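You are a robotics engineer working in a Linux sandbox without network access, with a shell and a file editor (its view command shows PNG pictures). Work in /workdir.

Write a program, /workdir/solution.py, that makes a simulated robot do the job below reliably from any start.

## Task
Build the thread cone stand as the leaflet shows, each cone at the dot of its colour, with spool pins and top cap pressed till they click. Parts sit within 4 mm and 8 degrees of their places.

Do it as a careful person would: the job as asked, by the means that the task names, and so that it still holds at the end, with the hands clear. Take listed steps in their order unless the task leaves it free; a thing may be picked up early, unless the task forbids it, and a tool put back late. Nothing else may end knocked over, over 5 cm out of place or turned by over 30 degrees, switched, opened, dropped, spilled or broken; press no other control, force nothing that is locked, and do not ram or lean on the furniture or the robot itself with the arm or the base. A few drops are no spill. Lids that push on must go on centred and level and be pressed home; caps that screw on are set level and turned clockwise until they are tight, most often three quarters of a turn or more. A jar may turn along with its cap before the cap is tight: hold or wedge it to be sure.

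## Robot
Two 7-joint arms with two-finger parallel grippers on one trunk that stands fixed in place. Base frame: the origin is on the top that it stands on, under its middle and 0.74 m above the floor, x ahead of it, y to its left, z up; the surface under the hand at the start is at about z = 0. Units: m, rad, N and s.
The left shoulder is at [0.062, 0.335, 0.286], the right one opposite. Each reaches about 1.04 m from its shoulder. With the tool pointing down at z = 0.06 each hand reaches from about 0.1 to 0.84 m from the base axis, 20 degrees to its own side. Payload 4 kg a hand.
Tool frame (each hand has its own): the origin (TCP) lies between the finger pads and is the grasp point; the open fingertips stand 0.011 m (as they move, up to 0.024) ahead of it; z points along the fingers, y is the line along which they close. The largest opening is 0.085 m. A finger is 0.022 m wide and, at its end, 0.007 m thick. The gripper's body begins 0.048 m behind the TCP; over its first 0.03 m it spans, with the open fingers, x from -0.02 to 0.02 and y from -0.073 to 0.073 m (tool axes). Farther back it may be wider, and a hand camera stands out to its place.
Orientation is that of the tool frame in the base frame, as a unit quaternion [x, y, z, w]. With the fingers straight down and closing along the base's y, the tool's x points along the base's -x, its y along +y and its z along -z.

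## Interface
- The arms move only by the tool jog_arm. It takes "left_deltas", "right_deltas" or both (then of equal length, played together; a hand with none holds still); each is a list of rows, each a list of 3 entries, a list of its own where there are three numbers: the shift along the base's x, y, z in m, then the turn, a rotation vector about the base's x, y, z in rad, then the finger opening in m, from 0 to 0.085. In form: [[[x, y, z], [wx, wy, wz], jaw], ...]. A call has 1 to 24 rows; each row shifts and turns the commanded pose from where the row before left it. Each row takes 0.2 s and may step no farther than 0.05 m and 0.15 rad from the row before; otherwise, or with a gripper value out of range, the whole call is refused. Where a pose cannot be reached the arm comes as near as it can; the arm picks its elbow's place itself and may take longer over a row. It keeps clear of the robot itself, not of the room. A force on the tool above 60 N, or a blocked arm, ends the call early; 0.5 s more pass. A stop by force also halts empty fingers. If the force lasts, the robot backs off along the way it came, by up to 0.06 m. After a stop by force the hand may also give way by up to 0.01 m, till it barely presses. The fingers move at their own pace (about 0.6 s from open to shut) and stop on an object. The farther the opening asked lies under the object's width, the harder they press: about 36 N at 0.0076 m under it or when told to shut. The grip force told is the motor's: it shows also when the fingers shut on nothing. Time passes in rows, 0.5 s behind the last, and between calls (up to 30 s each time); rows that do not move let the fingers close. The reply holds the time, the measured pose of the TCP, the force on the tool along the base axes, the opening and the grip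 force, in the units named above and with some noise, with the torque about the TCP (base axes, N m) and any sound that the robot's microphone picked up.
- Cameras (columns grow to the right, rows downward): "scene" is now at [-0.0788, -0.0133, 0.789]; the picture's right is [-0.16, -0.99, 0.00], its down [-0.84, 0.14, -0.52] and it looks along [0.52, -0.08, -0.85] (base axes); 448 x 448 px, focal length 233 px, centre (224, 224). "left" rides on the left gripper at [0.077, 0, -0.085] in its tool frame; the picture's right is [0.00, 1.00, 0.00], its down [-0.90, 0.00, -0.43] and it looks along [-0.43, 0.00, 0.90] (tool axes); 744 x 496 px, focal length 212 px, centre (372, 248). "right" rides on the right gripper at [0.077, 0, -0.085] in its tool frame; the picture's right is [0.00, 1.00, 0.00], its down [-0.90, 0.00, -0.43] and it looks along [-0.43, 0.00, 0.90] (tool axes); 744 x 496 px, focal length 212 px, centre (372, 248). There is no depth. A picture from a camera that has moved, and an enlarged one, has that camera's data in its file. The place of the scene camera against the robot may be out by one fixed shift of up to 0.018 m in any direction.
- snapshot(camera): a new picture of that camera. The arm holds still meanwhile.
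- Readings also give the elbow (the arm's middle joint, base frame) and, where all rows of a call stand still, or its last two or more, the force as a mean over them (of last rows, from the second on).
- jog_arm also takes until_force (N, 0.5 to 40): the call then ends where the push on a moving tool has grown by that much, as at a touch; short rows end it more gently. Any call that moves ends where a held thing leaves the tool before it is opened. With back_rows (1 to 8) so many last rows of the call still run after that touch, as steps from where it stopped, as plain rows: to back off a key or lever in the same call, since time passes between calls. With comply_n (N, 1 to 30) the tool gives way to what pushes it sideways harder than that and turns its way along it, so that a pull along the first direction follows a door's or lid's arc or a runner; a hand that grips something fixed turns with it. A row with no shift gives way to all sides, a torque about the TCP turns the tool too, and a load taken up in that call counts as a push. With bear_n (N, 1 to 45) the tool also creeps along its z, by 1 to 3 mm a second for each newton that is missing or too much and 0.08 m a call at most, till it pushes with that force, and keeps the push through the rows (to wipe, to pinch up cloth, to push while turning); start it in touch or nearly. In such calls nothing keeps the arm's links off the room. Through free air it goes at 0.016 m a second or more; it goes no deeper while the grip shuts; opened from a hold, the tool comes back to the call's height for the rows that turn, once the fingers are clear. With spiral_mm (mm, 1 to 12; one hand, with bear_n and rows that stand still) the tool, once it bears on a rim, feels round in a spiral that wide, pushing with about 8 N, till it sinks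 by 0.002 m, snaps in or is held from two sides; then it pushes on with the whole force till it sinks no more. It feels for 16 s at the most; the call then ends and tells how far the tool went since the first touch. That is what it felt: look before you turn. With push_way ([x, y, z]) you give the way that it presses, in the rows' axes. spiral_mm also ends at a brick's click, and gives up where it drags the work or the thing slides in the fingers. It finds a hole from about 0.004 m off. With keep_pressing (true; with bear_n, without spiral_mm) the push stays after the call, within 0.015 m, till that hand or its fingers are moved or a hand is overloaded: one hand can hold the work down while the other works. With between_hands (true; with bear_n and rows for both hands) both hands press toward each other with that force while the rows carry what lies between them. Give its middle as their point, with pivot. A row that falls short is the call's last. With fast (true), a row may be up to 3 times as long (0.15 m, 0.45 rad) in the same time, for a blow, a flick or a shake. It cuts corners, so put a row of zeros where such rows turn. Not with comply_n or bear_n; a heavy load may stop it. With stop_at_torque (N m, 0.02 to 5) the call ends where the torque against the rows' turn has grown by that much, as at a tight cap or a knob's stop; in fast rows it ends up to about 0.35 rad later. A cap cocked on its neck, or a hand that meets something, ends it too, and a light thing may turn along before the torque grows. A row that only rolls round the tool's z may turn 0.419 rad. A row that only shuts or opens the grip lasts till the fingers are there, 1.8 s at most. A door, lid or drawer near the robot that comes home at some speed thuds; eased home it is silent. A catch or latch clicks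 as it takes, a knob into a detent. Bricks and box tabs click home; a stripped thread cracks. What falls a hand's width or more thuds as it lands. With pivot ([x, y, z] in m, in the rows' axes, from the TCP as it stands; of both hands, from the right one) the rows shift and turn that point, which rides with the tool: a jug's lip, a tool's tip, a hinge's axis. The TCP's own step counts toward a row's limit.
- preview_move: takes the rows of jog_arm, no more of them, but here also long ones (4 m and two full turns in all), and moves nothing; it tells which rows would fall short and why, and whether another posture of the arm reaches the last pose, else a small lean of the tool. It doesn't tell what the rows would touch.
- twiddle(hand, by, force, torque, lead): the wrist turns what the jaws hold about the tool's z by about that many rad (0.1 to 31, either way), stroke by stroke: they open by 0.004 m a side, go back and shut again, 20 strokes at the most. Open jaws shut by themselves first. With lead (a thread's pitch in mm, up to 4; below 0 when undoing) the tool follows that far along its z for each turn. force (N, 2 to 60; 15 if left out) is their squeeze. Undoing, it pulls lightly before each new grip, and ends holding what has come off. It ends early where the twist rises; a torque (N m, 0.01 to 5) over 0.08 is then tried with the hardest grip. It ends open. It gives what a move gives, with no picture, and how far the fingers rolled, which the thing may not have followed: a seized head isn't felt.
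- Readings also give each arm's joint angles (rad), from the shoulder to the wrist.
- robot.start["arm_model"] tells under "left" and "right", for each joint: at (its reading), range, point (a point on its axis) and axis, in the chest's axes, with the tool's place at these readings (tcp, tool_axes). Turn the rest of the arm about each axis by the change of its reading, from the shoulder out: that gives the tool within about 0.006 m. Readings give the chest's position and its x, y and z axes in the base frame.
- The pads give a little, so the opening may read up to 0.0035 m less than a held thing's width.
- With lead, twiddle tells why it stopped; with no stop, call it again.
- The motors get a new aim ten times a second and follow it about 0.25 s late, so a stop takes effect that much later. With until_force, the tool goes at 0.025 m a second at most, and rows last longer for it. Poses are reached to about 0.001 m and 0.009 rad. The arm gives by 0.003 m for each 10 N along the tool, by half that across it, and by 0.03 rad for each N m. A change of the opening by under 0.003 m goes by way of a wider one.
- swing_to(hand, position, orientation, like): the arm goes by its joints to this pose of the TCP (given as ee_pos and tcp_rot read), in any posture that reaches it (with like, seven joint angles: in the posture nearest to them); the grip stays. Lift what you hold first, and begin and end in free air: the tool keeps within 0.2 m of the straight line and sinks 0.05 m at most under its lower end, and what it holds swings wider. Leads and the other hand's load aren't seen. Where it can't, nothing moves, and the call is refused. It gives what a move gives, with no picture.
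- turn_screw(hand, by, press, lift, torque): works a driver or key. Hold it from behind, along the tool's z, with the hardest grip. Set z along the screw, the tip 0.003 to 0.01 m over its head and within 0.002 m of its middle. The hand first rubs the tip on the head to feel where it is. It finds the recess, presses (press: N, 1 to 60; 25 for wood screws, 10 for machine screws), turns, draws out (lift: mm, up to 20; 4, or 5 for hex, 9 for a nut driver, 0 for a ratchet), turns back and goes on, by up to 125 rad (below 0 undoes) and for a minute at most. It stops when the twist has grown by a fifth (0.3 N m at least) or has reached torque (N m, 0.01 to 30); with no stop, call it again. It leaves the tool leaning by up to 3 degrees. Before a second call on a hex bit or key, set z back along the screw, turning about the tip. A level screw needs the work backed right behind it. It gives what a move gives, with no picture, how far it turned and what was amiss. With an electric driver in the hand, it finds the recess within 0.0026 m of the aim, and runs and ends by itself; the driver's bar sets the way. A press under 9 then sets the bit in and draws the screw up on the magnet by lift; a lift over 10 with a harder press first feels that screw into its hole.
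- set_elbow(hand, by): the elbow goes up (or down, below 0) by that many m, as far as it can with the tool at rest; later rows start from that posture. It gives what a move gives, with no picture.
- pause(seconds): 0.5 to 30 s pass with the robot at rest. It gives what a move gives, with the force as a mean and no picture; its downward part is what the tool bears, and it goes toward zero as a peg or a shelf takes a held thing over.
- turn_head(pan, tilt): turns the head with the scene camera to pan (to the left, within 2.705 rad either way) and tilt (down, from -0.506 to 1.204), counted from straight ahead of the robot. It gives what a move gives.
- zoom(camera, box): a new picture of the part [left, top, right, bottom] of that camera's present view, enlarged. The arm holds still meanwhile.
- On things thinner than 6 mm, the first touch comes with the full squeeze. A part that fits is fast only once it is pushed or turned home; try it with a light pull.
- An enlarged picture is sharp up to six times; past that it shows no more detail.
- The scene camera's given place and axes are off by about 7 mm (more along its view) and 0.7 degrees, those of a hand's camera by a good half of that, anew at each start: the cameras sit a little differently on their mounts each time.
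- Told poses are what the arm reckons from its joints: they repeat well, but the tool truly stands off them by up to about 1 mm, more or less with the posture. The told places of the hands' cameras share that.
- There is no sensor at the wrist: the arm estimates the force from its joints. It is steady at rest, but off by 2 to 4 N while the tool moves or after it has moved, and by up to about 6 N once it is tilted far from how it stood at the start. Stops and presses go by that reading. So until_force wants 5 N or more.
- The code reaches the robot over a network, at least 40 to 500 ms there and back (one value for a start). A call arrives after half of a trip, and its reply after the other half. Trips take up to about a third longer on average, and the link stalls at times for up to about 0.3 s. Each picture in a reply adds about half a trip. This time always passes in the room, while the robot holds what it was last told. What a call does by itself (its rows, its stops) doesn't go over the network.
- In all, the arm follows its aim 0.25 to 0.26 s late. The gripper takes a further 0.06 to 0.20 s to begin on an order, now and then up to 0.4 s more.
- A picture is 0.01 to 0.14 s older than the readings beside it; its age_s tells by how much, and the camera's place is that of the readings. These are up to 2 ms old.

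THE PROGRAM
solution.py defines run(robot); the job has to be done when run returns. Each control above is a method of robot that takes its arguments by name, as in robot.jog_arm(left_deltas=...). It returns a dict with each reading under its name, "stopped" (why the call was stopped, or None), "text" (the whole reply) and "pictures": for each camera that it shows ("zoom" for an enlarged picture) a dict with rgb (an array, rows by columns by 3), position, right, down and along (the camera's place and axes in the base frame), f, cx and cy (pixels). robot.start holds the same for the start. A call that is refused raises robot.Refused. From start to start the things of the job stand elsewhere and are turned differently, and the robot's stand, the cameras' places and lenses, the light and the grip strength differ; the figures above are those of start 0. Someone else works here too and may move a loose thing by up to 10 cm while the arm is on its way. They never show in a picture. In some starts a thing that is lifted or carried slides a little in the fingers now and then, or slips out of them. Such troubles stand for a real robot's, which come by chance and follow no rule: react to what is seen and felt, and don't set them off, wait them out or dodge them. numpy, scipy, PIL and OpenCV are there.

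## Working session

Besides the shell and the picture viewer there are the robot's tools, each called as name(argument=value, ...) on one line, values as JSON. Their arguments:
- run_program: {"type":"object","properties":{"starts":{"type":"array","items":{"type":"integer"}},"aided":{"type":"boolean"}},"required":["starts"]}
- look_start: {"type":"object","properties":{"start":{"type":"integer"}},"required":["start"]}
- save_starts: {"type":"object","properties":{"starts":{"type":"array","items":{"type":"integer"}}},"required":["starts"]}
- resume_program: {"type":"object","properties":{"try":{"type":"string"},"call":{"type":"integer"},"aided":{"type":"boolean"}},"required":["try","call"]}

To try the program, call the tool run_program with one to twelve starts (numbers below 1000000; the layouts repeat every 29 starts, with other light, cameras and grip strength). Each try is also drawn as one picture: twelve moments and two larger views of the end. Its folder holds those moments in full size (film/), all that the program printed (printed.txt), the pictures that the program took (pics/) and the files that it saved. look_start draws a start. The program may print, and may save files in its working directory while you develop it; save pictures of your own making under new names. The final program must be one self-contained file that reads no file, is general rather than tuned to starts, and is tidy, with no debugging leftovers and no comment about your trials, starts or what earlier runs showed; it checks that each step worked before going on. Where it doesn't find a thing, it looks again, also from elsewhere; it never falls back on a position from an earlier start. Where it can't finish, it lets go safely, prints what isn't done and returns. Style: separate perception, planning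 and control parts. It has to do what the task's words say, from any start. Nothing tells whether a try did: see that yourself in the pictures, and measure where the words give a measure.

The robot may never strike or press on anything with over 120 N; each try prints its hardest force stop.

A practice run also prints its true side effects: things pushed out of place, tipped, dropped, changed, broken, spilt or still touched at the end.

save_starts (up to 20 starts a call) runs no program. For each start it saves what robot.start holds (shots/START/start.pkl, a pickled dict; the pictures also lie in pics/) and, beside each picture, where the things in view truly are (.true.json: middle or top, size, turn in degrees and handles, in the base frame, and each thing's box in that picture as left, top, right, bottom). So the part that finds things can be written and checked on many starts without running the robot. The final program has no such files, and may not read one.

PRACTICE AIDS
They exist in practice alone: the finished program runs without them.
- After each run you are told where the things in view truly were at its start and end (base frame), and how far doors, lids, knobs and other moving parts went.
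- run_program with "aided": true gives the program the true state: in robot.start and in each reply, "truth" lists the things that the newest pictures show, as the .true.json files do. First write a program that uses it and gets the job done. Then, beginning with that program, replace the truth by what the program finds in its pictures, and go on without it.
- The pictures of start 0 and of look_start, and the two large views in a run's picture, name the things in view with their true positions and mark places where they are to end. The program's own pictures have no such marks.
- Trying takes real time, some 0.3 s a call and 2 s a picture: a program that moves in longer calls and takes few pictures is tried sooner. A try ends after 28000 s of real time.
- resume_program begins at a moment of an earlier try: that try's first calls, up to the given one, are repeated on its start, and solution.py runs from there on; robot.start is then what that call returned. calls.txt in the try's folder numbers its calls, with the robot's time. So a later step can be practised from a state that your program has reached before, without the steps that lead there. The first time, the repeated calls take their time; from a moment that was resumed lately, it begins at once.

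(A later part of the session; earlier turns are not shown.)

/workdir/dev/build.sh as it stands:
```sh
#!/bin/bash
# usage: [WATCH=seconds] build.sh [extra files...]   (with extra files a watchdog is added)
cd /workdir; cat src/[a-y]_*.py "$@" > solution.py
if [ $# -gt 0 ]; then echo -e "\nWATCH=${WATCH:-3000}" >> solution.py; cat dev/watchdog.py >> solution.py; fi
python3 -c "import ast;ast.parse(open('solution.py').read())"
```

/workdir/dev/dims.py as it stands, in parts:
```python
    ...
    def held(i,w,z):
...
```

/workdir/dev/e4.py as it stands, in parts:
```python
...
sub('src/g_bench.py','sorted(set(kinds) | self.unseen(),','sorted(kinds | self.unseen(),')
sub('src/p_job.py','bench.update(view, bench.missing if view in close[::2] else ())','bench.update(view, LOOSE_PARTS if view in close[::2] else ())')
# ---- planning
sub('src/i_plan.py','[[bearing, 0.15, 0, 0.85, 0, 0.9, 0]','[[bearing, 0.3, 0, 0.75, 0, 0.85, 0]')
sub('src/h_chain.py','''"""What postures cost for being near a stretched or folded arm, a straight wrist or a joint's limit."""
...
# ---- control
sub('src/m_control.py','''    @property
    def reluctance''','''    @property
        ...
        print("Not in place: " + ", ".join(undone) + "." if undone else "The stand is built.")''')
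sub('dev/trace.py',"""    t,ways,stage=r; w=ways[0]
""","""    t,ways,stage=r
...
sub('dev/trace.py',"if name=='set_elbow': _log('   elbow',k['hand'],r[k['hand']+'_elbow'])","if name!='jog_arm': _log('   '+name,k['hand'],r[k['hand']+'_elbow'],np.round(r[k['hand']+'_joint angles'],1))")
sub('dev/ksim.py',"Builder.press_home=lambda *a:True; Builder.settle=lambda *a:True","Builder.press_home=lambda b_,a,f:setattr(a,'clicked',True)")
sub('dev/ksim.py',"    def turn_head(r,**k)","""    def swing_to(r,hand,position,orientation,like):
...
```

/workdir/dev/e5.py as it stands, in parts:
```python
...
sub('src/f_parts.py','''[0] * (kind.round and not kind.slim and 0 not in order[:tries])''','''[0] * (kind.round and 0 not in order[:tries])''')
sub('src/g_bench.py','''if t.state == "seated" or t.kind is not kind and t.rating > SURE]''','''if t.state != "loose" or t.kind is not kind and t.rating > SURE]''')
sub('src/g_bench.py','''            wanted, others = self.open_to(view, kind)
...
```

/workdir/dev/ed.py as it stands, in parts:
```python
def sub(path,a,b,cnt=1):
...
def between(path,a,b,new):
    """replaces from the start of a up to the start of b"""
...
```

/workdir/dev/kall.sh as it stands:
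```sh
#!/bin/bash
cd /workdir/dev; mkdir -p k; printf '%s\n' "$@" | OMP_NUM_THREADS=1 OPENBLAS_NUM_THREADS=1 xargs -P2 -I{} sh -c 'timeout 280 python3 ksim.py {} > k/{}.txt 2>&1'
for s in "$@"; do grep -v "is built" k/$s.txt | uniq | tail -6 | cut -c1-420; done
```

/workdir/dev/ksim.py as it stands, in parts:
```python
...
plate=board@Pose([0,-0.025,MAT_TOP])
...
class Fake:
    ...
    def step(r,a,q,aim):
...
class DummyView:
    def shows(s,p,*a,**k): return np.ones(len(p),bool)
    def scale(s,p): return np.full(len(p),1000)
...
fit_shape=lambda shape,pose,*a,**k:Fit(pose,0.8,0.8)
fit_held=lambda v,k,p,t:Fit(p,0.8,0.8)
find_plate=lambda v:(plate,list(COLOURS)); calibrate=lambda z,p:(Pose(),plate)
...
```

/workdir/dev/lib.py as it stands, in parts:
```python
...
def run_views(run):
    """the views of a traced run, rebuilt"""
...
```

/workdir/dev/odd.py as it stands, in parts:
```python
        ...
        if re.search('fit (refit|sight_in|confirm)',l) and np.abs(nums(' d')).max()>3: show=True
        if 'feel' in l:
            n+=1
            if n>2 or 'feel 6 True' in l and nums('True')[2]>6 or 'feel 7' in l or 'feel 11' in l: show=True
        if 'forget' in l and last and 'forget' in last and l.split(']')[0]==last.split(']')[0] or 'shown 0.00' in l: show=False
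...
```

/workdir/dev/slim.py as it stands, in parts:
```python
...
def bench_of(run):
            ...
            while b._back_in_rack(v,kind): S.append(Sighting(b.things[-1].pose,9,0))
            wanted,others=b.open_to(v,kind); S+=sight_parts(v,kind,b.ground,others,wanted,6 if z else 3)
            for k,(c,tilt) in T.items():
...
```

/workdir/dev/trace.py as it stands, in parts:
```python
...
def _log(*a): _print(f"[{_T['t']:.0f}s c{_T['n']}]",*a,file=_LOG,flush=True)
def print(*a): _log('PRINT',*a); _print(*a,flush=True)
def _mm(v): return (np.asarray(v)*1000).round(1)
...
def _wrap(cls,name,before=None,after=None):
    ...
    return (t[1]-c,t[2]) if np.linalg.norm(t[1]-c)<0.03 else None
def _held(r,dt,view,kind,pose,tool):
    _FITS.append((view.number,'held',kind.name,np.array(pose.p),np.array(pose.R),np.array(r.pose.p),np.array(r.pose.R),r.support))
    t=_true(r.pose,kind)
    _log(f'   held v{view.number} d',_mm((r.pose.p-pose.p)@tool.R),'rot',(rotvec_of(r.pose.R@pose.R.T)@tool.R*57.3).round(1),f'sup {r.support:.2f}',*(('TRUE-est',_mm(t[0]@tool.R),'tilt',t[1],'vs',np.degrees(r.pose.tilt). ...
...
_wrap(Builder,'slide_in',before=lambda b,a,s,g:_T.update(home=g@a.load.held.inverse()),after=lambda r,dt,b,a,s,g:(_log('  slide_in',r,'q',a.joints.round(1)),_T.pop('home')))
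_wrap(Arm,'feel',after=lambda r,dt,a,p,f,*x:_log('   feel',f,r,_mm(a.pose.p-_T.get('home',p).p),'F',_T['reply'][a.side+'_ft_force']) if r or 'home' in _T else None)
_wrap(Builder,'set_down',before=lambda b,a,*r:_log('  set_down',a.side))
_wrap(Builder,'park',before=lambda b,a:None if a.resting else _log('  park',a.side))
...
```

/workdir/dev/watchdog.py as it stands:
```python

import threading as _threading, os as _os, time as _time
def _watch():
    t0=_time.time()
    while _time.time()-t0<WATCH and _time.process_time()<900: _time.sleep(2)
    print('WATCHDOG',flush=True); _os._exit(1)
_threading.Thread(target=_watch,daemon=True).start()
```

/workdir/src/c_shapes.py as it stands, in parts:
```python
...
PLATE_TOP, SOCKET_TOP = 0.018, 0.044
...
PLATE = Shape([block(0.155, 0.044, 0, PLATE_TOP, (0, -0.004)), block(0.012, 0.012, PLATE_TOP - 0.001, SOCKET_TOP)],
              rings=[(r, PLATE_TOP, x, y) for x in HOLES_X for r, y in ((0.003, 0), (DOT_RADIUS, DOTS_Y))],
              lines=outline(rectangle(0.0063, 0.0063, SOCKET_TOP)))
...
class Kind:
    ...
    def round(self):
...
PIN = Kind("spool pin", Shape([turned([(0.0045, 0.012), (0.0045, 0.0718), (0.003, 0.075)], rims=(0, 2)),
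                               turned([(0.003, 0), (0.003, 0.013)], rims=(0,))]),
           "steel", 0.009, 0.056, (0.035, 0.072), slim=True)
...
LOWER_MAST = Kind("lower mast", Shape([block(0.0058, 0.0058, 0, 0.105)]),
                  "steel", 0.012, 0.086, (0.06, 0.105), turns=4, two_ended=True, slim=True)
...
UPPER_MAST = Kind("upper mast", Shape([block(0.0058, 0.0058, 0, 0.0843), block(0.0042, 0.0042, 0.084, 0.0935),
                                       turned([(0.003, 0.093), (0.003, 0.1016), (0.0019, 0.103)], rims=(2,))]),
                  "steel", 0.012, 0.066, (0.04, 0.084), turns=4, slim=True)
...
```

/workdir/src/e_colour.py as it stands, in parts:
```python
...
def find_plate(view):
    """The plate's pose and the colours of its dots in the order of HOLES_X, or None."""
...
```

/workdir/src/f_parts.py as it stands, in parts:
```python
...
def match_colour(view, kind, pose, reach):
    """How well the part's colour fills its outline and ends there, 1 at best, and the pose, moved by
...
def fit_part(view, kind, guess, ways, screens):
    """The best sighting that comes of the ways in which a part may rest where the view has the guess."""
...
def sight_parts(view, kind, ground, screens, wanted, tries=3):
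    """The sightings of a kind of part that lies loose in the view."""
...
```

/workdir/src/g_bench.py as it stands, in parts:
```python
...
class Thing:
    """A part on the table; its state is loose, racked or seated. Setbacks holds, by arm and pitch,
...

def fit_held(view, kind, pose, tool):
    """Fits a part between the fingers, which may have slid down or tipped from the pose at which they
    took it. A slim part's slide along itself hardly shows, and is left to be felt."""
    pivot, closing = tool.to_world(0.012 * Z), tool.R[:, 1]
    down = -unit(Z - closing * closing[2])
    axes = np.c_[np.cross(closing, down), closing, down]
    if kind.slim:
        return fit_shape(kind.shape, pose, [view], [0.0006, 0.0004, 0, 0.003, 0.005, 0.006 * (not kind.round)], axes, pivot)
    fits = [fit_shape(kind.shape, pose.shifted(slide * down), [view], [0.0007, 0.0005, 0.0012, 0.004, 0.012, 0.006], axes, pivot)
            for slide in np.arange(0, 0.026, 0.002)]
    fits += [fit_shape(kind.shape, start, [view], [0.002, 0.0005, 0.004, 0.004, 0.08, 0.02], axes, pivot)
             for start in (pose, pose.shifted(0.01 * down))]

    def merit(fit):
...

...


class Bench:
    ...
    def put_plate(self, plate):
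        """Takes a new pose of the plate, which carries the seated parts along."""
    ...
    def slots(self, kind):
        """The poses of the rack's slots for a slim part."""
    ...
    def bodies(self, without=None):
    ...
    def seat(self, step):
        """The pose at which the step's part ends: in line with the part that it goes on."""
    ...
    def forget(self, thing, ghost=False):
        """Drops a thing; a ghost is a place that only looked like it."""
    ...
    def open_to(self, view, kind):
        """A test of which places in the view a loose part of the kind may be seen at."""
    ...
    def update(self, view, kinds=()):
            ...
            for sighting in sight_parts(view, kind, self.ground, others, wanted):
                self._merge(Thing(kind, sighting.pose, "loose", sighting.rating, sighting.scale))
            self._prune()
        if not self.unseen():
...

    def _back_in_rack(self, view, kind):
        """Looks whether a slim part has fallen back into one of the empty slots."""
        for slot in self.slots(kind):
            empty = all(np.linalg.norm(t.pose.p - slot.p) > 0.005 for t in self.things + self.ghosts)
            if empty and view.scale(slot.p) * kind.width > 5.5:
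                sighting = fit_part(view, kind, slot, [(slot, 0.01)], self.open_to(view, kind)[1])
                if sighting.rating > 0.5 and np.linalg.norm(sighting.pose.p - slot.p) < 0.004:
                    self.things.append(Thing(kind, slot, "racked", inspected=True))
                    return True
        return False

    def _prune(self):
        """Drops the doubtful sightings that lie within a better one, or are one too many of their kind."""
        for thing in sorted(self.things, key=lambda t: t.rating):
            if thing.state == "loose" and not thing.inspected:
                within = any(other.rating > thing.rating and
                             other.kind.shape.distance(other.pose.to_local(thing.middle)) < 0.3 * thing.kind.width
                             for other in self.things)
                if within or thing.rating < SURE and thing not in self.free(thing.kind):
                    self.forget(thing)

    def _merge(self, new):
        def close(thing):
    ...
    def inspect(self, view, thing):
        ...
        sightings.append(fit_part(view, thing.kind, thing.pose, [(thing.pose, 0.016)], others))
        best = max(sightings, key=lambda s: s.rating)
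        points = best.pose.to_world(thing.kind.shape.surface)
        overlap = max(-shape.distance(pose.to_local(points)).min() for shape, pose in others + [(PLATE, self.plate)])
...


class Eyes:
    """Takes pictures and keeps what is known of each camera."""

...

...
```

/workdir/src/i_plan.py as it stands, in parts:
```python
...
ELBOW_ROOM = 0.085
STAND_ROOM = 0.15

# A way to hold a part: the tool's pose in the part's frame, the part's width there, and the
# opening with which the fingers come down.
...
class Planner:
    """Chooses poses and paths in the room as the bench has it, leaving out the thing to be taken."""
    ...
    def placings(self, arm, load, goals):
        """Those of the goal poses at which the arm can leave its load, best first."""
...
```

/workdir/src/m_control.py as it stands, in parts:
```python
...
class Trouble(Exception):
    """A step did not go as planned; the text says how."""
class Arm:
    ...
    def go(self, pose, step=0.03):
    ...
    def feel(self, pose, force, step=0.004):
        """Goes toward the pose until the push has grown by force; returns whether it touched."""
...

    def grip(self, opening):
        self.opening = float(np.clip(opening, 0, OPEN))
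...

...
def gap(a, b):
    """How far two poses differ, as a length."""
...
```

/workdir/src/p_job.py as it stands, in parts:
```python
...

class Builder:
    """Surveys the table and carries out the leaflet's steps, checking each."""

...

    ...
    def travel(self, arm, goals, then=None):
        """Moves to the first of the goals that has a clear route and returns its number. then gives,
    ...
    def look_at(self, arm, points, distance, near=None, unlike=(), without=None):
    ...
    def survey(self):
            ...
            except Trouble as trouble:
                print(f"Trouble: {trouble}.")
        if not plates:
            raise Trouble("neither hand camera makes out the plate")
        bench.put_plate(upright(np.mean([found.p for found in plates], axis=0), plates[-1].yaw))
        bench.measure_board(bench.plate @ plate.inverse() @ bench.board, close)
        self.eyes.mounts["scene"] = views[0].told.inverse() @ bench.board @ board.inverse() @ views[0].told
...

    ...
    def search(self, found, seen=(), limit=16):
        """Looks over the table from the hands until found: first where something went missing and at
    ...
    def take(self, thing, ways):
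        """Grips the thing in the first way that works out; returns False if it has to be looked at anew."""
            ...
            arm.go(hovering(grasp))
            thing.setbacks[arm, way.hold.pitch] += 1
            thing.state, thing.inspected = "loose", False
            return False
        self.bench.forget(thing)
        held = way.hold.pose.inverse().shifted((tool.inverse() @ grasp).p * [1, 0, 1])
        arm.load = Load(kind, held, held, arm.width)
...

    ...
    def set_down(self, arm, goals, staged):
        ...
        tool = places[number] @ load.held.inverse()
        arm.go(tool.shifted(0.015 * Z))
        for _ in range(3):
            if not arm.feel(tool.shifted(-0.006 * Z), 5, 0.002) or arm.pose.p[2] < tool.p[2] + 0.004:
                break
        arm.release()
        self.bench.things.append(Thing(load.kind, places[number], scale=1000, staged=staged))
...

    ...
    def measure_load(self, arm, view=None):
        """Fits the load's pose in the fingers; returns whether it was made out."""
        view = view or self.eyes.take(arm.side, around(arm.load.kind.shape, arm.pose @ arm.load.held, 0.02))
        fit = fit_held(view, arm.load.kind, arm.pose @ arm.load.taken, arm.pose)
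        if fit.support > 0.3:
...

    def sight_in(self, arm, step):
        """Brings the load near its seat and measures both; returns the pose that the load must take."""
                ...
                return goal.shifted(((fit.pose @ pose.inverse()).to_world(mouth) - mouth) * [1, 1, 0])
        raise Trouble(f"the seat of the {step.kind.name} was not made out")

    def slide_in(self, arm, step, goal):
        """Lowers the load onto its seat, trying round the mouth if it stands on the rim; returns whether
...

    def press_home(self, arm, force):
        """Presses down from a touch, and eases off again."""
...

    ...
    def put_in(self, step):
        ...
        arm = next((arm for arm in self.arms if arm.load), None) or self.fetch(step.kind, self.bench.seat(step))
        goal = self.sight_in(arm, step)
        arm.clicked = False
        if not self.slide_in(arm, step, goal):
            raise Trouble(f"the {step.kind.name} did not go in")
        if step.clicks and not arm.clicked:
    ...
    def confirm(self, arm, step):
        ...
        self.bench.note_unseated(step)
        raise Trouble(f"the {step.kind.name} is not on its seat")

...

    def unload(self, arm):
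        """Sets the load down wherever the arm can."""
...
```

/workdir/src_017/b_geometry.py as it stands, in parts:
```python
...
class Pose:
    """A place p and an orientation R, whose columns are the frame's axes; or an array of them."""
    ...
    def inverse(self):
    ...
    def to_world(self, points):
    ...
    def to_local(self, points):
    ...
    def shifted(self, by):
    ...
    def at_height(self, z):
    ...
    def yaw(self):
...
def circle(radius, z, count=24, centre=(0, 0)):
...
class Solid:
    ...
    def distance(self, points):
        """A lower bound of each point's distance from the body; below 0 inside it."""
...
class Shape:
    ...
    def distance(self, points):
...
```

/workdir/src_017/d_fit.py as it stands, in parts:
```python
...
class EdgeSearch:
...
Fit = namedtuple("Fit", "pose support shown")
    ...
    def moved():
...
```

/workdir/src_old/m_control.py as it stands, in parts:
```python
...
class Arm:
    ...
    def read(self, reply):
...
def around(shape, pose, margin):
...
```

```bash
cd /workdir && cp -r src src_018 && cat > /tmp/e6.py <<'EOF'
import sys; sys.path.insert(0,'/workdir/dev')
from ed import *
between('src/p_job.py','    def slide_in(self','    def press_home(', '''    def gauge(self, arm, step):
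        """Touches down beside the seat's mouth, to feel how far a slim part has slid in the fingers."""
        load, beside = arm.load, self.bench.seat(step) @ Pose([0.005, 0.005, step.entry])
        places = Planner(self.bench).placings(arm, load, beside @ step.kind.symmetries)
        tools = [place @ load.held.inverse() for place in places]
        tool = tools[self.travel(arm, [tool.shifted(0.03 * Z) for tool in tools], lambda i: tools[i])]
        slid = arm.touch_down(tool, 0.002, beyond=0.014)
        if slid > -0.012:
            load.taken = load.held = arm.pose.inverse() @ (arm.pose @ load.held).shifted(-slid * Z)
        arm.go(arm.aim.shifted(0.025 * Z))

    def slide_in(self, arm, step, goal):
        """Lowers the load onto its seat, trying round the mouth if it stands on the rim; returns whether
        it went in."""
        load = arm.load
        for offset in [np.zeros(3), *circle(0.002, 0, 6)]:
            tool = goal.shifted(offset) @ load.held.inverse()
            above = tool.shifted((step.entry + 0.02) * Z)
            arm.go(above)
            height = arm.touch_down(tool, SEATED if step.clicks else 0.0025, step=0.002 + 0.04 * step.entry)
            if height > SEATED and not load.kind.slim:
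                self.measure_load(arm)
            if (arm.pose @ load.held).p[2] < goal.p[2] + SEATED or step.clicks and arm.clicked:
                return True
            arm.go(arm.aim.at_height(above.p[2]))
        return False

''')
sub('src/p_job.py','''        goal = self.sight_in(arm, step)
        arm.clicked = False
''','''        if step.kind.slim:
            self.gauge(arm, step)
        goal = self.sight_in(arm, step)
        arm.clicked = False
''')
sub('src/p_job.py','''        for _ in range(3):
            if not arm.feel(tool.shifted(-0.006 * Z), 5, 0.002) or arm.pose.p[2] < tool.p[2] + 0.004:
                break
''','''        arm.touch_down(tool, 0.004)
''')
sub('src/p_job.py','''        arm.go(tool.shifted(0.015 * Z))
''','''        arm.go(tool.shifted(0.02 * Z))
''')
sub('src/m_control.py','''    def grip(self, opening):''','''    def touch_down(self, pose, slack, beyond=0.005, step=0.002):
        """Feels its way down to the pose, or a little beyond, and returns how far above it it stays.
        The force reading is rough, so a touch over slack too early is tried again, a little harder."""
        self.feel(pose.shifted(-beyond * Z), 6, step)
        if self.pose.p[2] > pose.p[2] + slack:
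            self.feel(pose.shifted(-beyond * Z), 10, 0.002)
        return self.pose.p[2] - pose.p[2]

    def grip(self, opening):''')
sub('src/i_plan.py','''STAND_ROOM = 0.15
''','''STAND_ROOM = 0.15
SEATED = 0.005
''')
sub('src/p_job.py','''    def unload(self, arm):''','''    def check_plate(self):
        """Looks whether the plate, with what is built on it, has been moved."""
        bench = self.bench
        arm = min(self.sighted_arms, key=lambda arm: (arm.load is None, arm.reluctance))
        with contextlib.suppress(Trouble):
            self.look_at(arm, bench.plate.to_world(PLATE.corners[4:8]), 0.33)
        view = self.eyes.take(arm.side, around(PLATE, bench.plate, 0.1))
        found = find_plate(view)
        fits = [fit_shape(PLATE, start, [view], [0.004, 0.004, 0, 0, 0, 0.03], screens=bench.bodies()[3:])
                for start in [bench.plate] + ([found[0]] if found else [])]
        fit = max(fits, key=lambda fit: fit.support)
        if fit.support > 0.4 and gap(fit.pose, bench.plate) > 0.002:
            bench.put_plate(fit.pose)

    def unload(self, arm):''')
sub('src/p_job.py','''                print(f"Trouble: {trouble}.")

    def review''','''                print(f"Trouble: {trouble}.")
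                if isinstance(trouble, SeatTrouble):
                    self.check_plate()

    def review''')
sub('src/p_job.py','raise Trouble(f"the seat of the','raise SeatTrouble(f"the seat of the')
sub('src/p_job.py','raise Trouble(f"the {step.kind.name} did not go in")','raise SeatTrouble(f"the {step.kind.name} did not go in")')
sub('src/p_job.py','raise Trouble(f"the {step.kind.name} is not on its seat")','raise SeatTrouble(f"the {step.kind.name} is not on its seat")')
sub('src/p_job.py','''class Builder:''','''class SeatTrouble(Trouble):
    """A part and its seat did not meet as planned."""


class Builder:''')
sub('dev/trace.py',"_wrap(Builder,'set_down'","_wrap(Arm,'touch_down',after=lambda r,dt,a,p,*x,**k:_log('   touch_down',_mm(r),'gauge' if 'beyond' in k else ''))\n_wrap(Bench,'put_plate',before=lambda b,p:_log('  put_plate',p.p,p.yaw.round(4)))\n_wrap(Builder,'set_down'")
sub('dev/trace.py',"_T['reply'][a.side+'_ft_force']) if r or 'home' in _T else None)","_T['reply'][a.side+'_ft_force']) if (r or 'home' in _T) else None)")
sub('dev/odd.py',"        if 'feel' in l:\n","        if 'gauge' in l and abs(float(l.split('touch_down')[1].split()[0]))>1.5 or 'put_plate' in l and step is not None and n>0: show=True\n        if 'gauge' in l: n=0\n        if 'feel' in l:\n")
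sub('dev/odd.py',"if n>2 or 'feel 6 True' in l and nums('True')[2]>6 or","if n>2 or 'feel 10' in l or")
EOF
python3 /tmp/e6.py && cd dev && ./kall.sh 3 12
```

```text
3 t 566 calls 293 elb 4 wall 0.161 arms 0.179 cpu 52 pinL0 pinL0 pinL0 pinL0 holL35 holR12 holR12 holR0 conL12 conL0 conL0 conL12 masL0 joiR0 masR0 barR0 capR35 []
12 t 598 calls 313 elb 2 wall 0.164 arms 0.233 cpu 60 pinR0 pinR0 pinR12 pinR24 holR0 holR12 holR0 holL45 stage holR12 barR0t stage conR35 conR45 conR0 conR12 masR0 joiR0 masR12 barR0 capR12 []
```

```bash
cd /workdir/dev && (timeout 280 python3 slim.py 018_start1 018_start4 > /tmp/s1.txt 2>&1 & timeout 280 python3 slim.py 018_start6 018_start15 > /tmp/s2.txt 2>&1; wait); cut -c1-220 /tmp/s1.txt /tmp/s2.txt
```

```text
## 018_start1 cpu/view/kind 2.30 false 112
  lower mast 0.0 71:- 72:- 76:- 77:R 78z:R 79:R 80z:R 81:- 87:R 91:R
  upper mast 0.0 72:0.66/7 73:0.62/4 74:- 77:- 81:- 82z:0.73/2 83:- 84z:0.68/1 85:0.71/2 87:0.75/3 88z:-
  spool pin 0.0 71:- 72:- 73:0.55/3 81:0.64/2 85:- 86z:- 87:- 88z:-
  spool pin 0.0 71:R 72:- 76:R 77:R 89:R 90z:R 91:R 92z:R
    false 0.70 71 lower [0.37, 0.18, 0.06] 7
    false 0.64 91 lower [0.37, 0.17, 0.03] 90
    false 0.64 91 lower [0.37, 0.17, 0.03] 90
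    false 0.55 78z lower [0.37, 0.18, 0.03] 90
    false 0.54 73 spool [0.24, 0.24, 0.04] 0
    false 0.53 71 upper [0.37, 0.18, 0.06] 6
## 018_start4 cpu/view/kind 1.83 false 88
  lower mast 0.0 54:R 60:R 61z:R 62:R 63z:R 64:- 65z:- 66:- 67z:R
  upper mast 0.0 54:R 59:- 60:- 61z:R 62:R 63z:R 64:R 65z:R 66:R 67z:R 74:-
  spool pin 0.0 54:0.72/1 56:0.51/1 60:- 66:- 68:0.56/1 69z:0.51/1 70:0.55/1 71z:0.48/1 72:0.43/2 73z:0.58/1 74:0.51/2 75z:0.52/1
  spool pin 0.0 54:0.58/1 56:0.57/1 57:- 68:0.66/1 69z:0.49/1 70:0.56/1 71z:0.50/1 72:0.53/1 73z:0.41/1 74:0.67/1 75z:0.68/1
    false 0.61 60 spool [0.34, 0.13, 0.06] 0
    false 0.61 67z lower [0.36, -0.03, 0.01] 90
    false 0.60 67z upper [0.37, 0.16, 0.04] 75
    false 0.60 61z lower [0.37, 0.12, 0.03] 90
    false 0.59 67z lower [0.37, 0.16, 0.03] 89
    false 0.59 67z lower [0.37, -0.02, 0.03] 90
## 018_start6 cpu/view/kind 1.65 false 70
  lower mast 5.0 66:- 69:- 72:- 73z:- 74:- 75z:- 76:- 77z:- 78:- 79z:R 84:-
  upper mast 16.0 66:- 69:- 72:- 73z:0.48/9T 74:0.42/8T 75z:0.49/10T 76:0.45/9T 77z:0.51/10T 78:- 79z:- 84:-
  spool pin 90.0 66:0.61/2 69:0.58/2 80:0.61/1 81z:0.53/3 82:0.71/1 83z:0.60/1
  spool pin 0.0 71:R 72:R 78:R 82:R 84:R 85z:R 86:R 87z:0.64/13
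    false 0.65 84 upper [0.22, -0.12, 0.06] 0
    false 0.65 84 lower [0.24, -0.11, 0.06] 0
    false 0.62 84 upper [0.17, -0.12, 0.05] 1
    false 0.60 78 upper [0.23, -0.11, 0.02] 82
    false 0.57 73z lower [0.37, 0.02, 0.03] 90
    false 0.57 73z lower [0.37, 0.03, 0.03] 90
## 018_start15 cpu/view/kind 1.99 false 61
  lower mast 0.0 54:R 57:- 60:- 61z:- 62:- 63z:- 64:- 66:- 68:- 70:- 72:- 73z:- 74:- 75z:-
  upper mast 0.0 54:- 56:0.49/1 57:0.63/1 60:- 62:- 64:- 65z:0.72/2 66:- 67z:0.82/2 72:0.50/1 73z:0.64/1 74:0.68/1
  spool pin 0.0 54:R 57:- 59:R 60:R 62:R 63z:R 64:R 68:R 69z:- 70:R 71z:0.62/13
  spool pin 90.0 57:0.73/3 60:0.70/1 61z:0.51/1 62:0.74/1 63z:0.54/1 64:0.65/2 65z:0.50/2 66:0.59/1 67z:0.42/10T 68:0.69/1 70:0.57/12T 72:0.54/11 73z:0.62/2 74:0.77/2 75z:0.46/11
    false 0.62 70 spool [0.47, -0.01, 0.06] 0
    false 0.57 63z lower [0.47, 0.02, 0.03] 90
    false 0.57 56 lower [0.22, -0.11, 0.05] 2
    false 0.56 58 lower [0.73, -0.23, 0.05] 1
    false 0.55 63z lower [0.48, 0.02, 0.03] 90
    false 0.55 63z lower [0.66, 0.02, 0.03] 90
```

```bash
cd /workdir/dev && cat > slot.py <<'EOF'
from slim import *
for run in sys.argv[1:]:
    get,metas,fits=run_views(run); log=open(f'/workdir/runs/{run}/log.txt').read(); b=bench_of(run)
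    T={(m[0],m[1]):(np.array(m[1].split(),float),float(m[2])) for m in re.findall(r'saw (.*?) \[(.*?)\] (\S+) (\S+) (\d+)',log)}
    first=int(re.search(r'sweep from (\d+)',log)[1]); R={}
    for n in range(first,len(metas)):
        v=get(n)
        for kind in (PIN,LOWER_MAST,UPPER_MAST):
            for i,slot in enumerate(b.slots(kind)):
                if all(np.linalg.norm(t.pose.p-slot.p)>0.005 for t in b.things) and v.scale(slot.p)*kind.width>5.5 and v.shows(slot.to_world([kind.shape.middle,kind.shape.height*Z])).all():
                    there=[k[0] for k,(c,_) in T.items() if np.linalg.norm(c[:2]-slot.p[:2])<0.012]
                    s=fit_part(v,kind,slot,[(slot,0.01),(slot,0.05)],b.open_to(v,kind)[1])
                    f=fit_shape(kind.shape,slot,[v],[0.0005,0.0005,0,0.04,0.04,0.1*(not kind.round)],pivot=slot.p,screens=b.open_to(v,kind)[1])
                    R.setdefault((kind.name,i,str(there)),[]).append(f'{s.rating*100:.0f}/{f.support*100:.0f}+{match_colour(v,kind,f.pose,0)[0]*100:.0f}')
    print('##',run)
    for k in R: print(' ',*k,*R[k][:13])
EOF
(timeout 280 python3 slot.py 018_start1 018_start4 > /tmp/s1.txt 2>&1 & timeout 280 python3 slot.py 018_start6 018_start15 > /tmp/s2.txt 2>&1; wait); cut -c1-200 /tmp/s1.txt /tmp/s2.txt
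```

```text
## 018_start1
  spool pin 0 [] 6/24+0 11/22+0 19/29+0 8/13+0 19/23+0 14/26+2 18/36+0 17/29+-7
  spool pin 1 [] 15/28+0 17/20+0 22/28+0 5/11+0 20/35+0 5/23+0 15/29+0 19/36+0 17/32+-0
  spool pin 2 [] 14/29+0 6/21+-17 23/29+0 17/29+0 7/10+0 12/26+0 17/39+0 6/12+0 21/32+0 10/16+0
  spool pin 3 ['spool pin'] 71/72+69 65/65+59 69/71+66 65/69+62 65/65+64 63/63+61 63/68+58
  lower mast 0 ['lower mast'] 36/54+17 37/55+17 55/58+50 57/85+28 94/93+96 55/91+19 57/92+24 23/51+-6 77/57+88 72/62+84
  lower mast 1 [] 30/55+0 11/20+-2 21/43+0 32/62+0 23/39+0 32/62+0 24/44+0 15/36+0 22/43+0 4/22+-10
  upper mast 0 ['lower mast'] 23/43+7 20/43+-3 17/45+-11 13/30+8 54/26+-3 21/33+3 12/19+5 19/41+-0 49/45+40 16/45+-12
  upper mast 1 [] 23/46+0 9/17+0 17/33+0 26/52+0 23/38+0 29/59+0 23/47+0 20/39+0 25/51+0 10/20+0
## 018_start4
  spool pin 0 [] 27/44+2 21/38+-1 8/16+-2 27/42+13 18/30+-0 17/28+0
  spool pin 1 [] 23/40+0 15/33+0 6/12+0 22/30+0 6/13+0 14/26+0 14/25+0 5/10+0
  spool pin 2 [] 19/35+0 13/26+0 21/33+0 13/28+0 5/9+0 13/22+0 13/24+0 5/10+0 14/30+0 5/10+0
  lower mast 0 ['lower mast'] 78/63+92 57/89+25 90/85+96 53/89+18 56/88+23 44/76+10 42/69+16 41/62+19 82/70+95
  lower mast 1 ['upper mast'] 46/51+1 49/65+26 59/68+57 41/71+33 43/62+40 82/93+71 9/63+-18 80/89+71 72/54+1
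  upper mast 0 ['lower mast'] 65/50+77 16/28+7 18/19+5 21/32+7 18/23+4 19/34+-2 30/44+6 27/40+5 32/57+13
  upper mast 1 ['upper mast'] 51/59+43 49/61+37 84/75+93 52/66+37 81/71+91 70/42+7 87/78+94 68/51+81 87/77+96
  spool pin 3 [] 16/24+0 15/22+0 15/22+0 17/29+0 8/14+0
## 018_start6
  spool pin 0 [] 19/39+-0 13/25+0 6/14+-7 20/27+0 22/45+0 17/39+0 9/15+0 10/18+0
  spool pin 1 [] 19/43+0 12/26+-2 16/31+0 6/13+0 15/31+0 5/13+0 11/29+0 6/11+0 10/30+0 8/12+0 17/20+0
  spool pin 2 [] 16/23+0 14/22+-0 17/26+0 13/26+0 4/8+0 12/19+0 14/14+0 15/21+0 3/8+0 13/13+0 20/35+0 7/13+0 14/27+0
  lower mast 0 ['lower mast'] 53/72+30 29/52+-1 37/86+38 48/75+57 38/86+38 48/69+58 38/75+35 33/77+58 53/79+31 62/42+-4 27/48+8
  lower mast 1 [] 29/47+0 8/27+-10 30/51+0 20/36+0 30/52+0 20/35+0 31/52+0 23/37+0 30/59+0 22/39+0 29/43+0
  upper mast 0 ['lower mast'] 23/52+25 22/43+-0 21/51+17 27/45+28 23/55+22 26/40+24 39/60+20 30/54+18 30/45+7 12/58+-16 25/37+2
  upper mast 1 [] 22/43+0 17/29+-2 27/52+0 22/34+0 28/56+0 20/32+0 26/50+0 18/35+0 24/51+0 20/33+0 24/35+0
  spool pin 3 ['spool pin'] 62/61+63 71/67+71 73/68+74 62/62+57 75/91+58 71/89+50 76/91+61 69/89+51
## 018_start15
  spool pin 0 [] 28/39+10 9/13+-0 10/21+0 17/30+-0 16/30+0 6/15+0 15/30+0 4/9+0 21/37+0 5/11+0 15/19+-1 17/35+0 6/14+0
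  spool pin 1 [] 20/37+0 11/21+0 16/30+0 5/10+0 22/29+0 6/12+0 20/38+0 9/15+0 18/36+0 7/15+0 14/14+0 9/23+0 5/10+0
  spool pin 2 ['spool pin'] 76/78+74 62/59+66 75/80+70 77/81+74 74/73+75 64/75+53 64/88+47 42/82+50 68/92+47 68/89+50
  spool pin 3 [] 21/40+-1 14/22+0 14/22+0 13/30+0 16/32+0 6/10+0 19/39+0 5/9+0
  lower mast 0 ['lower mast'] 69/53+85 20/50+-7 27/82+18 35/80+29 30/84+21 37/83+34 45/57+29 32/45+12 25/48+10 32/54+8 41/54+26
  lower mast 1 [] 28/45+0 30/60+0 21/33+0 27/51+0 22/36+0 21/40+-10 30/51+0 21/45+-2 32/57+0 19/34+0
  upper mast 0 ['lower mast'] 52/38+79 19/35+-0 20/39+2 20/30+8 19/40+1 22/28+10 31/41+-8 42/51+-11 19/30+-4 25/33+-5 21/39+1 28/43+24
  upper mast 1 [] 16/44+0 29/50+0 19/28+0 27/57+0 18/33+0 17/38+-1 24/50+0 16/35+-9 25/49+0 19/29+0
```

```bash
cd /workdir && cat > /tmp/e7.py <<'EOF'
import sys; sys.path.insert(0,'/workdir/dev')
from ed import *
between('src/g_bench.py','    def _back_in_rack(','    def _prune(','''    def _back_in_rack(self, view, kind):
        """Looks whether a slim part has fallen back into one of the empty slots."""
        spread = [0.0005, 0.0005, 0, 0.03, 0.03, 0.1 * (not kind.round)]
        for slot in self.slots(kind):
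            empty = all(np.linalg.norm(t.pose.p - slot.p) > 0.005 for t in self.things if t.state == "racked")
            if empty and view.scale(slot.p) * kind.width > 5.5:
                fit = fit_shape(kind.shape, slot, [view], spread, pivot=slot.p, screens=self.open_to(view, kind)[1])
                if fit.support + match_colour(view, kind, fit.pose, 0)[0] > 0.95:
                    self.things.append(Thing(kind, fit.pose, "racked", inspected=True))
                    return True
        return False

    def _plausible(self, kind, pose, others):
        """Whether a part can be at the pose; the plate's edges look like slim parts that lie there."""
        points = pose.to_world(kind.shape.surface)
        overlap = max(-shape.distance(place.to_local(points)).min() for shape, place in others + [(PLATE, self.plate)])
        if not kind.slim:
            return overlap < 0.005
        off_edge = PLATE.solids[0].distance(self.plate.to_local(points) * [1, 1, 0] + PLATE_TOP / 2 * Z)
        return overlap < 0.002 and np.abs(off_edge).mean() > 0.0075

''')
sub('src/g_bench.py','''                self._merge(Thing(kind, sighting.pose, "loose", sighting.rating, sighting.scale))
''','''                if not kind.slim or self._plausible(kind, sighting.pose, others):
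                    self._merge(Thing(kind, sighting.pose, "loose", sighting.rating, sighting.scale))
''')
between('src/g_bench.py','''        best = max(sightings, key=lambda s: s.rating)
        points =''','class Eyes','''        thing.pose, thing.rating, thing.scale = max(sightings, key=lambda s: s.rating)
        enough = 0.45 if thing.kind.slim else 0.5
        thing.inspected = thing.rating > enough and self._plausible(thing.kind, thing.pose, others)


''')
sub('src/g_bench.py','def fit_held(view, kind, pose, tool):','def fit_held(view, load, tool):')
sub('src/g_bench.py','''    pivot, closing = tool.to_world(0.012 * Z), tool.R[:, 1]
''','''    kind, pose, pivot, closing = load.kind, tool @ load.taken, tool.to_world(0.012 * Z), tool.R[:, 1]
''')
sub('src/g_bench.py','''        return fit_shape(kind.shape, pose, [view], [0.0006, 0.0004, 0, 0.003, 0.005, 0.006 * (not kind.round)], axes, pivot)
''','''        tip = 0.03 if load.setbacks else 0.005
        return fit_shape(kind.shape, pose, [view], [0.0006, 0.0004, 0, 0.003, tip, 0.006 * (not kind.round)], axes, pivot)
''')
sub('src/p_job.py','fit_held(view, arm.load.kind, arm.pose @ arm.load.taken, arm.pose)','fit_held(view, arm.load, arm.pose)')
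sub('src/p_job.py','''            thing.setbacks[arm, way.hold.pitch] += 1
            thing.state, thing.inspected = "loose", False
''','''            thing.setbacks[arm, way.hold.pitch] += 1
            thing.state, thing.inspected = "loose", False
            if kind.slim and sum(thing.setbacks.values()) > 1:
                self.bench.forget(thing, ghost=True)
''')
sub('dev/trace.py','def _held(r,dt,view,kind,pose,tool):','def _held(r,dt,view,load,tool):\n    kind,pose=load.kind,tool@load.taken')
sub('dev/ksim.py','fit_held=lambda v,k,p,t:Fit(p,0.8,0.8)','fit_held=lambda v,l,t:Fit(t@l.taken,0.8,0.8)')
sub('dev/slim.py','S+=sight_parts(v,kind,b.ground,others,wanted,6 if z else 3)','S+=[s for s in sight_parts(v,kind,b.ground,others,wanted,6 if z else 3) if b._plausible(kind,s.pose,others)]')
EOF
python3 /tmp/e7.py; cd dev; (timeout 280 python3 slim.py 018_start1 018_start4 > /tmp/s1.txt 2>&1 & timeout 280 python3 slim.py 018_start6 018_start15 > /tmp/s2.txt 2>&1; wait); cut -c1-220 /tmp/s1.txt /tmp/s2.txt; cat insp.py
```

```text
## 018_start1 cpu/view/kind 2.21 false 56
  lower mast 0.0 71:- 72:- 76:R 77:R 78z:R 79:R 80z:R 81:- 87:R 91:R
  upper mast 0.0 72:0.66/7 73:0.62/4 74:- 77:- 81:- 82z:0.73/2 83:- 84z:0.68/1 85:0.71/2 87:0.75/3 88z:-
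  spool pin 0.0 71:- 72:- 73:- 81:0.64/2 85:- 86z:- 87:- 88z:-
  spool pin 0.0 71:R 72:- 76:R 77:R 89:R 90z:R 91:R 92z:R
    false 0.54 73 spool [0.24, 0.24, 0.04] 0
    false 0.52 91 lower [0.43, 0.16, 0.08] 2
    false 0.51 72 upper [0.38, 0.18, 0.06] 0
    false 0.50 71 spool [0.35, 0.09, 0.09] 13
    false 0.50 72 upper [0.38, 0.18, 0.06] 0
    false 0.50 72 upper [0.38, 0.18, 0.06] 1
## 018_start4 cpu/view/kind 1.65 false 37
  lower mast 0.0 54:R 60:R 61z:R 62:R 63z:R 64:- 65z:- 66:- 67z:R
  upper mast 0.0 54:R 59:- 60:R 61z:R 62:R 63z:R 64:R 65z:R 66:R 67z:R 74:-
  spool pin 0.0 54:0.72/1 56:0.51/1 60:- 66:- 68:0.56/1 69z:0.51/1 70:0.55/1 71z:0.48/1 72:0.43/2 73z:0.58/1 74:0.51/2 75z:0.52/1
  spool pin 0.0 54:0.58/1 56:0.57/1 57:- 68:0.66/1 69z:0.49/1 70:0.56/1 71z:0.50/1 72:0.53/1 73z:0.41/1 74:0.67/1 75z:0.68/1
    false 0.49 55 spool [0.01, 0.75, 0.0] 90
    false 0.49 55 spool [0.02, 0.75, 0.0] 90
    false 0.48 57 upper [0.2, 0.11, 0.06] 0
    false 0.47 58 lower [0.22, -0.14, 0.06] 0
    false 0.47 55 spool [0.02, 0.75, 0.0] 90
    false 0.47 62 spool [0.56, 0.1, 0.04] 0
## 018_start6 cpu/view/kind 1.56 false 34
  lower mast 5.0 66:- 69:- 72:R 73z:R 74:R 75z:R 76:R 77z:R 78:R 79z:0.48/20 84:-
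  upper mast 16.0 66:- 69:- 72:- 73z:0.48/9T 74:0.42/8T 75z:0.49/10T 76:0.45/9T 77z:0.51/10T 78:- 79z:- 84:-
  spool pin 90.0 66:0.61/2 69:0.58/2 80:0.61/1 81z:0.53/3 82:0.71/1 83z:0.60/1
  spool pin 0.0 71:R 72:R 78:R 82:R 84:R 85z:R 86:R 87z:0.64/13
    false 0.56 82 spool [0.2, -0.09, 0.04] 0
    false 0.54 80 lower [0.2, 0.13, 0.06] 0
    false 0.54 80 lower [0.2, 0.13, 0.06] 0
    false 0.50 69 lower [0.16, 0.12, 0.06] 1
    false 0.50 69 lower [0.16, 0.12, 0.06] 1
    false 0.49 66 lower [0.22, 0.15, 0.06] 0
## 018_start15 cpu/view/kind 1.90 false 19
  lower mast 0.0 54:R 57:- 60:R 61z:R 62:R 63z:R 64:- 66:- 68:- 70:- 72:- 73z:- 74:- 75z:-
  upper mast 0.0 54:- 56:0.49/1 57:0.63/1 60:- 62:- 64:- 65z:0.72/2 66:- 67z:0.82/2 72:0.50/1 73z:0.64/1 74:0.68/1
  spool pin 0.0 54:R 57:- 59:R 60:R 62:R 63z:R 64:R 68:R 69z:R 70:R 71z:R
  spool pin 90.0 57:0.73/3 60:0.70/1 61z:0.51/1 62:0.74/1 63z:0.54/1 64:0.65/2 65z:0.50/2 66:0.59/1 67z:0.42/10T 68:0.69/1 70:0.57/12T 72:0.54/11 73z:0.62/2 74:0.77/2 75z:0.46/11
    false 0.57 56 lower [0.22, -0.11, 0.05] 2
    false 0.53 58 upper [0.78, -0.22, 0.05] 0
    false 0.45 56 upper [0.22, -0.11, 0.05] 0
    false 0.45 64 upper [0.6, 0.1, 0.08] 0
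    false 0.44 64 lower [0.22, -0.07, 0.05] 1
    false 0.44 60 upper [0.65, 0.21, 0.05] 1
"""re-runs the close inspections of traced runs against the truth"""
from lib import *
import re,time
K={x.name:x for x in LOOSE_PARTS}; out=[]
for run in sys.argv[1:]:
    get,metas,fits=run_views(run); log=open(f'/workdir/runs/{run}/log.txt').read()
    m=re.search(r'board \[(.*?)\] (\S+)',log); board=upright(np.array(m[1].split(),float),float(m[2]))
    m=re.findall(r'plate \[(.*?)\] (\S+)',log)[-1]; plate=upright(np.array(m[0].split(),float),float(m[1]))
    for f in fits:
        if f[1]=='inspect' and f[2] in K:
            v=get(f[0]); kind=K[f[2]]; b=Bench(board,plate); t=Thing(kind,Pose(f[3],f[4])); old=t.middle; oldtilt=t.pose.tilt
            t0=time.time(); wanted,others=b.open_to(v,kind); S=[s for s in sight_parts(v,kind,b.ground,others,wanted,tries=6) if np.linalg.norm(s.pose.p-t.pose.p)<2.2*kind.shape.radius]
            L=[x for x in v.meta['truth'] if kind.name.split()[-1] in x[0] and np.linalg.norm(x[1]-old)<0.03]
            if not S or not L: print(run,f[0],kind.name,'sightings',len(S),'truth',len(L),f'old r{f[7]:.2f}'); continue
            s=max(S,key=lambda s:s.rating); c=s.pose.to_world(kind.shape.middle); x=min(L,key=lambda x:np.linalg.norm(x[1]-c))
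            e=(c-x[1])*1000; out.append(np.r_[e,(old-x[1])*1000])
            dt=abs(min(np.degrees(s.pose.tilt),180-np.degrees(s.pose.tilt))-min(x[2],180-x[2]))
            if np.abs(e).max()>2.2 or dt>2.5 or s.rating<0.6 or 3<x[2]<80: print(run,f[0],kind.name,'err',e.round(1),'old',((old-x[1])*1000).round(1),f'tilt {np.degrees(s.pose.tilt):.0f} old {np.degrees(oldtilt):.0f} true {x[2]} r{s.rating:.2f} old {f[7]:.2f} cpu {time.time()-t0:.1f}')
out=np.array(out); print(len(out),'median',np.median(out,0).round(1),'p90',np.percentile(np.abs(out),90,axis=0).round(1))
```

```bash
cd /workdir && (cd dev && ./kall.sh 1 16) && WATCH=4200 ./dev/build.sh dev/trace.py && wc -l solution.py
```

```text
1 t 623 calls 310 elb 8 wall 0.161 arms 0.210 cpu 55 pinL0 pinL0 pinL0 pinL0 holL24 holR0 holR24 holL0 conL0 conR0 conL0 conL12 masL0 joiL0 masL0 barR0 capL0 []
16 t 555 calls 288 elb 4 wall 0.141 arms 0.173 cpu 58 pinR0 pinR0 pinR12 pinR24 holR0 holR0 holR0 holR24 conR0 conR35 conR0 conR45 masR0 joiL12 masR12 barR0 capR55 []
2272 solution.py
```

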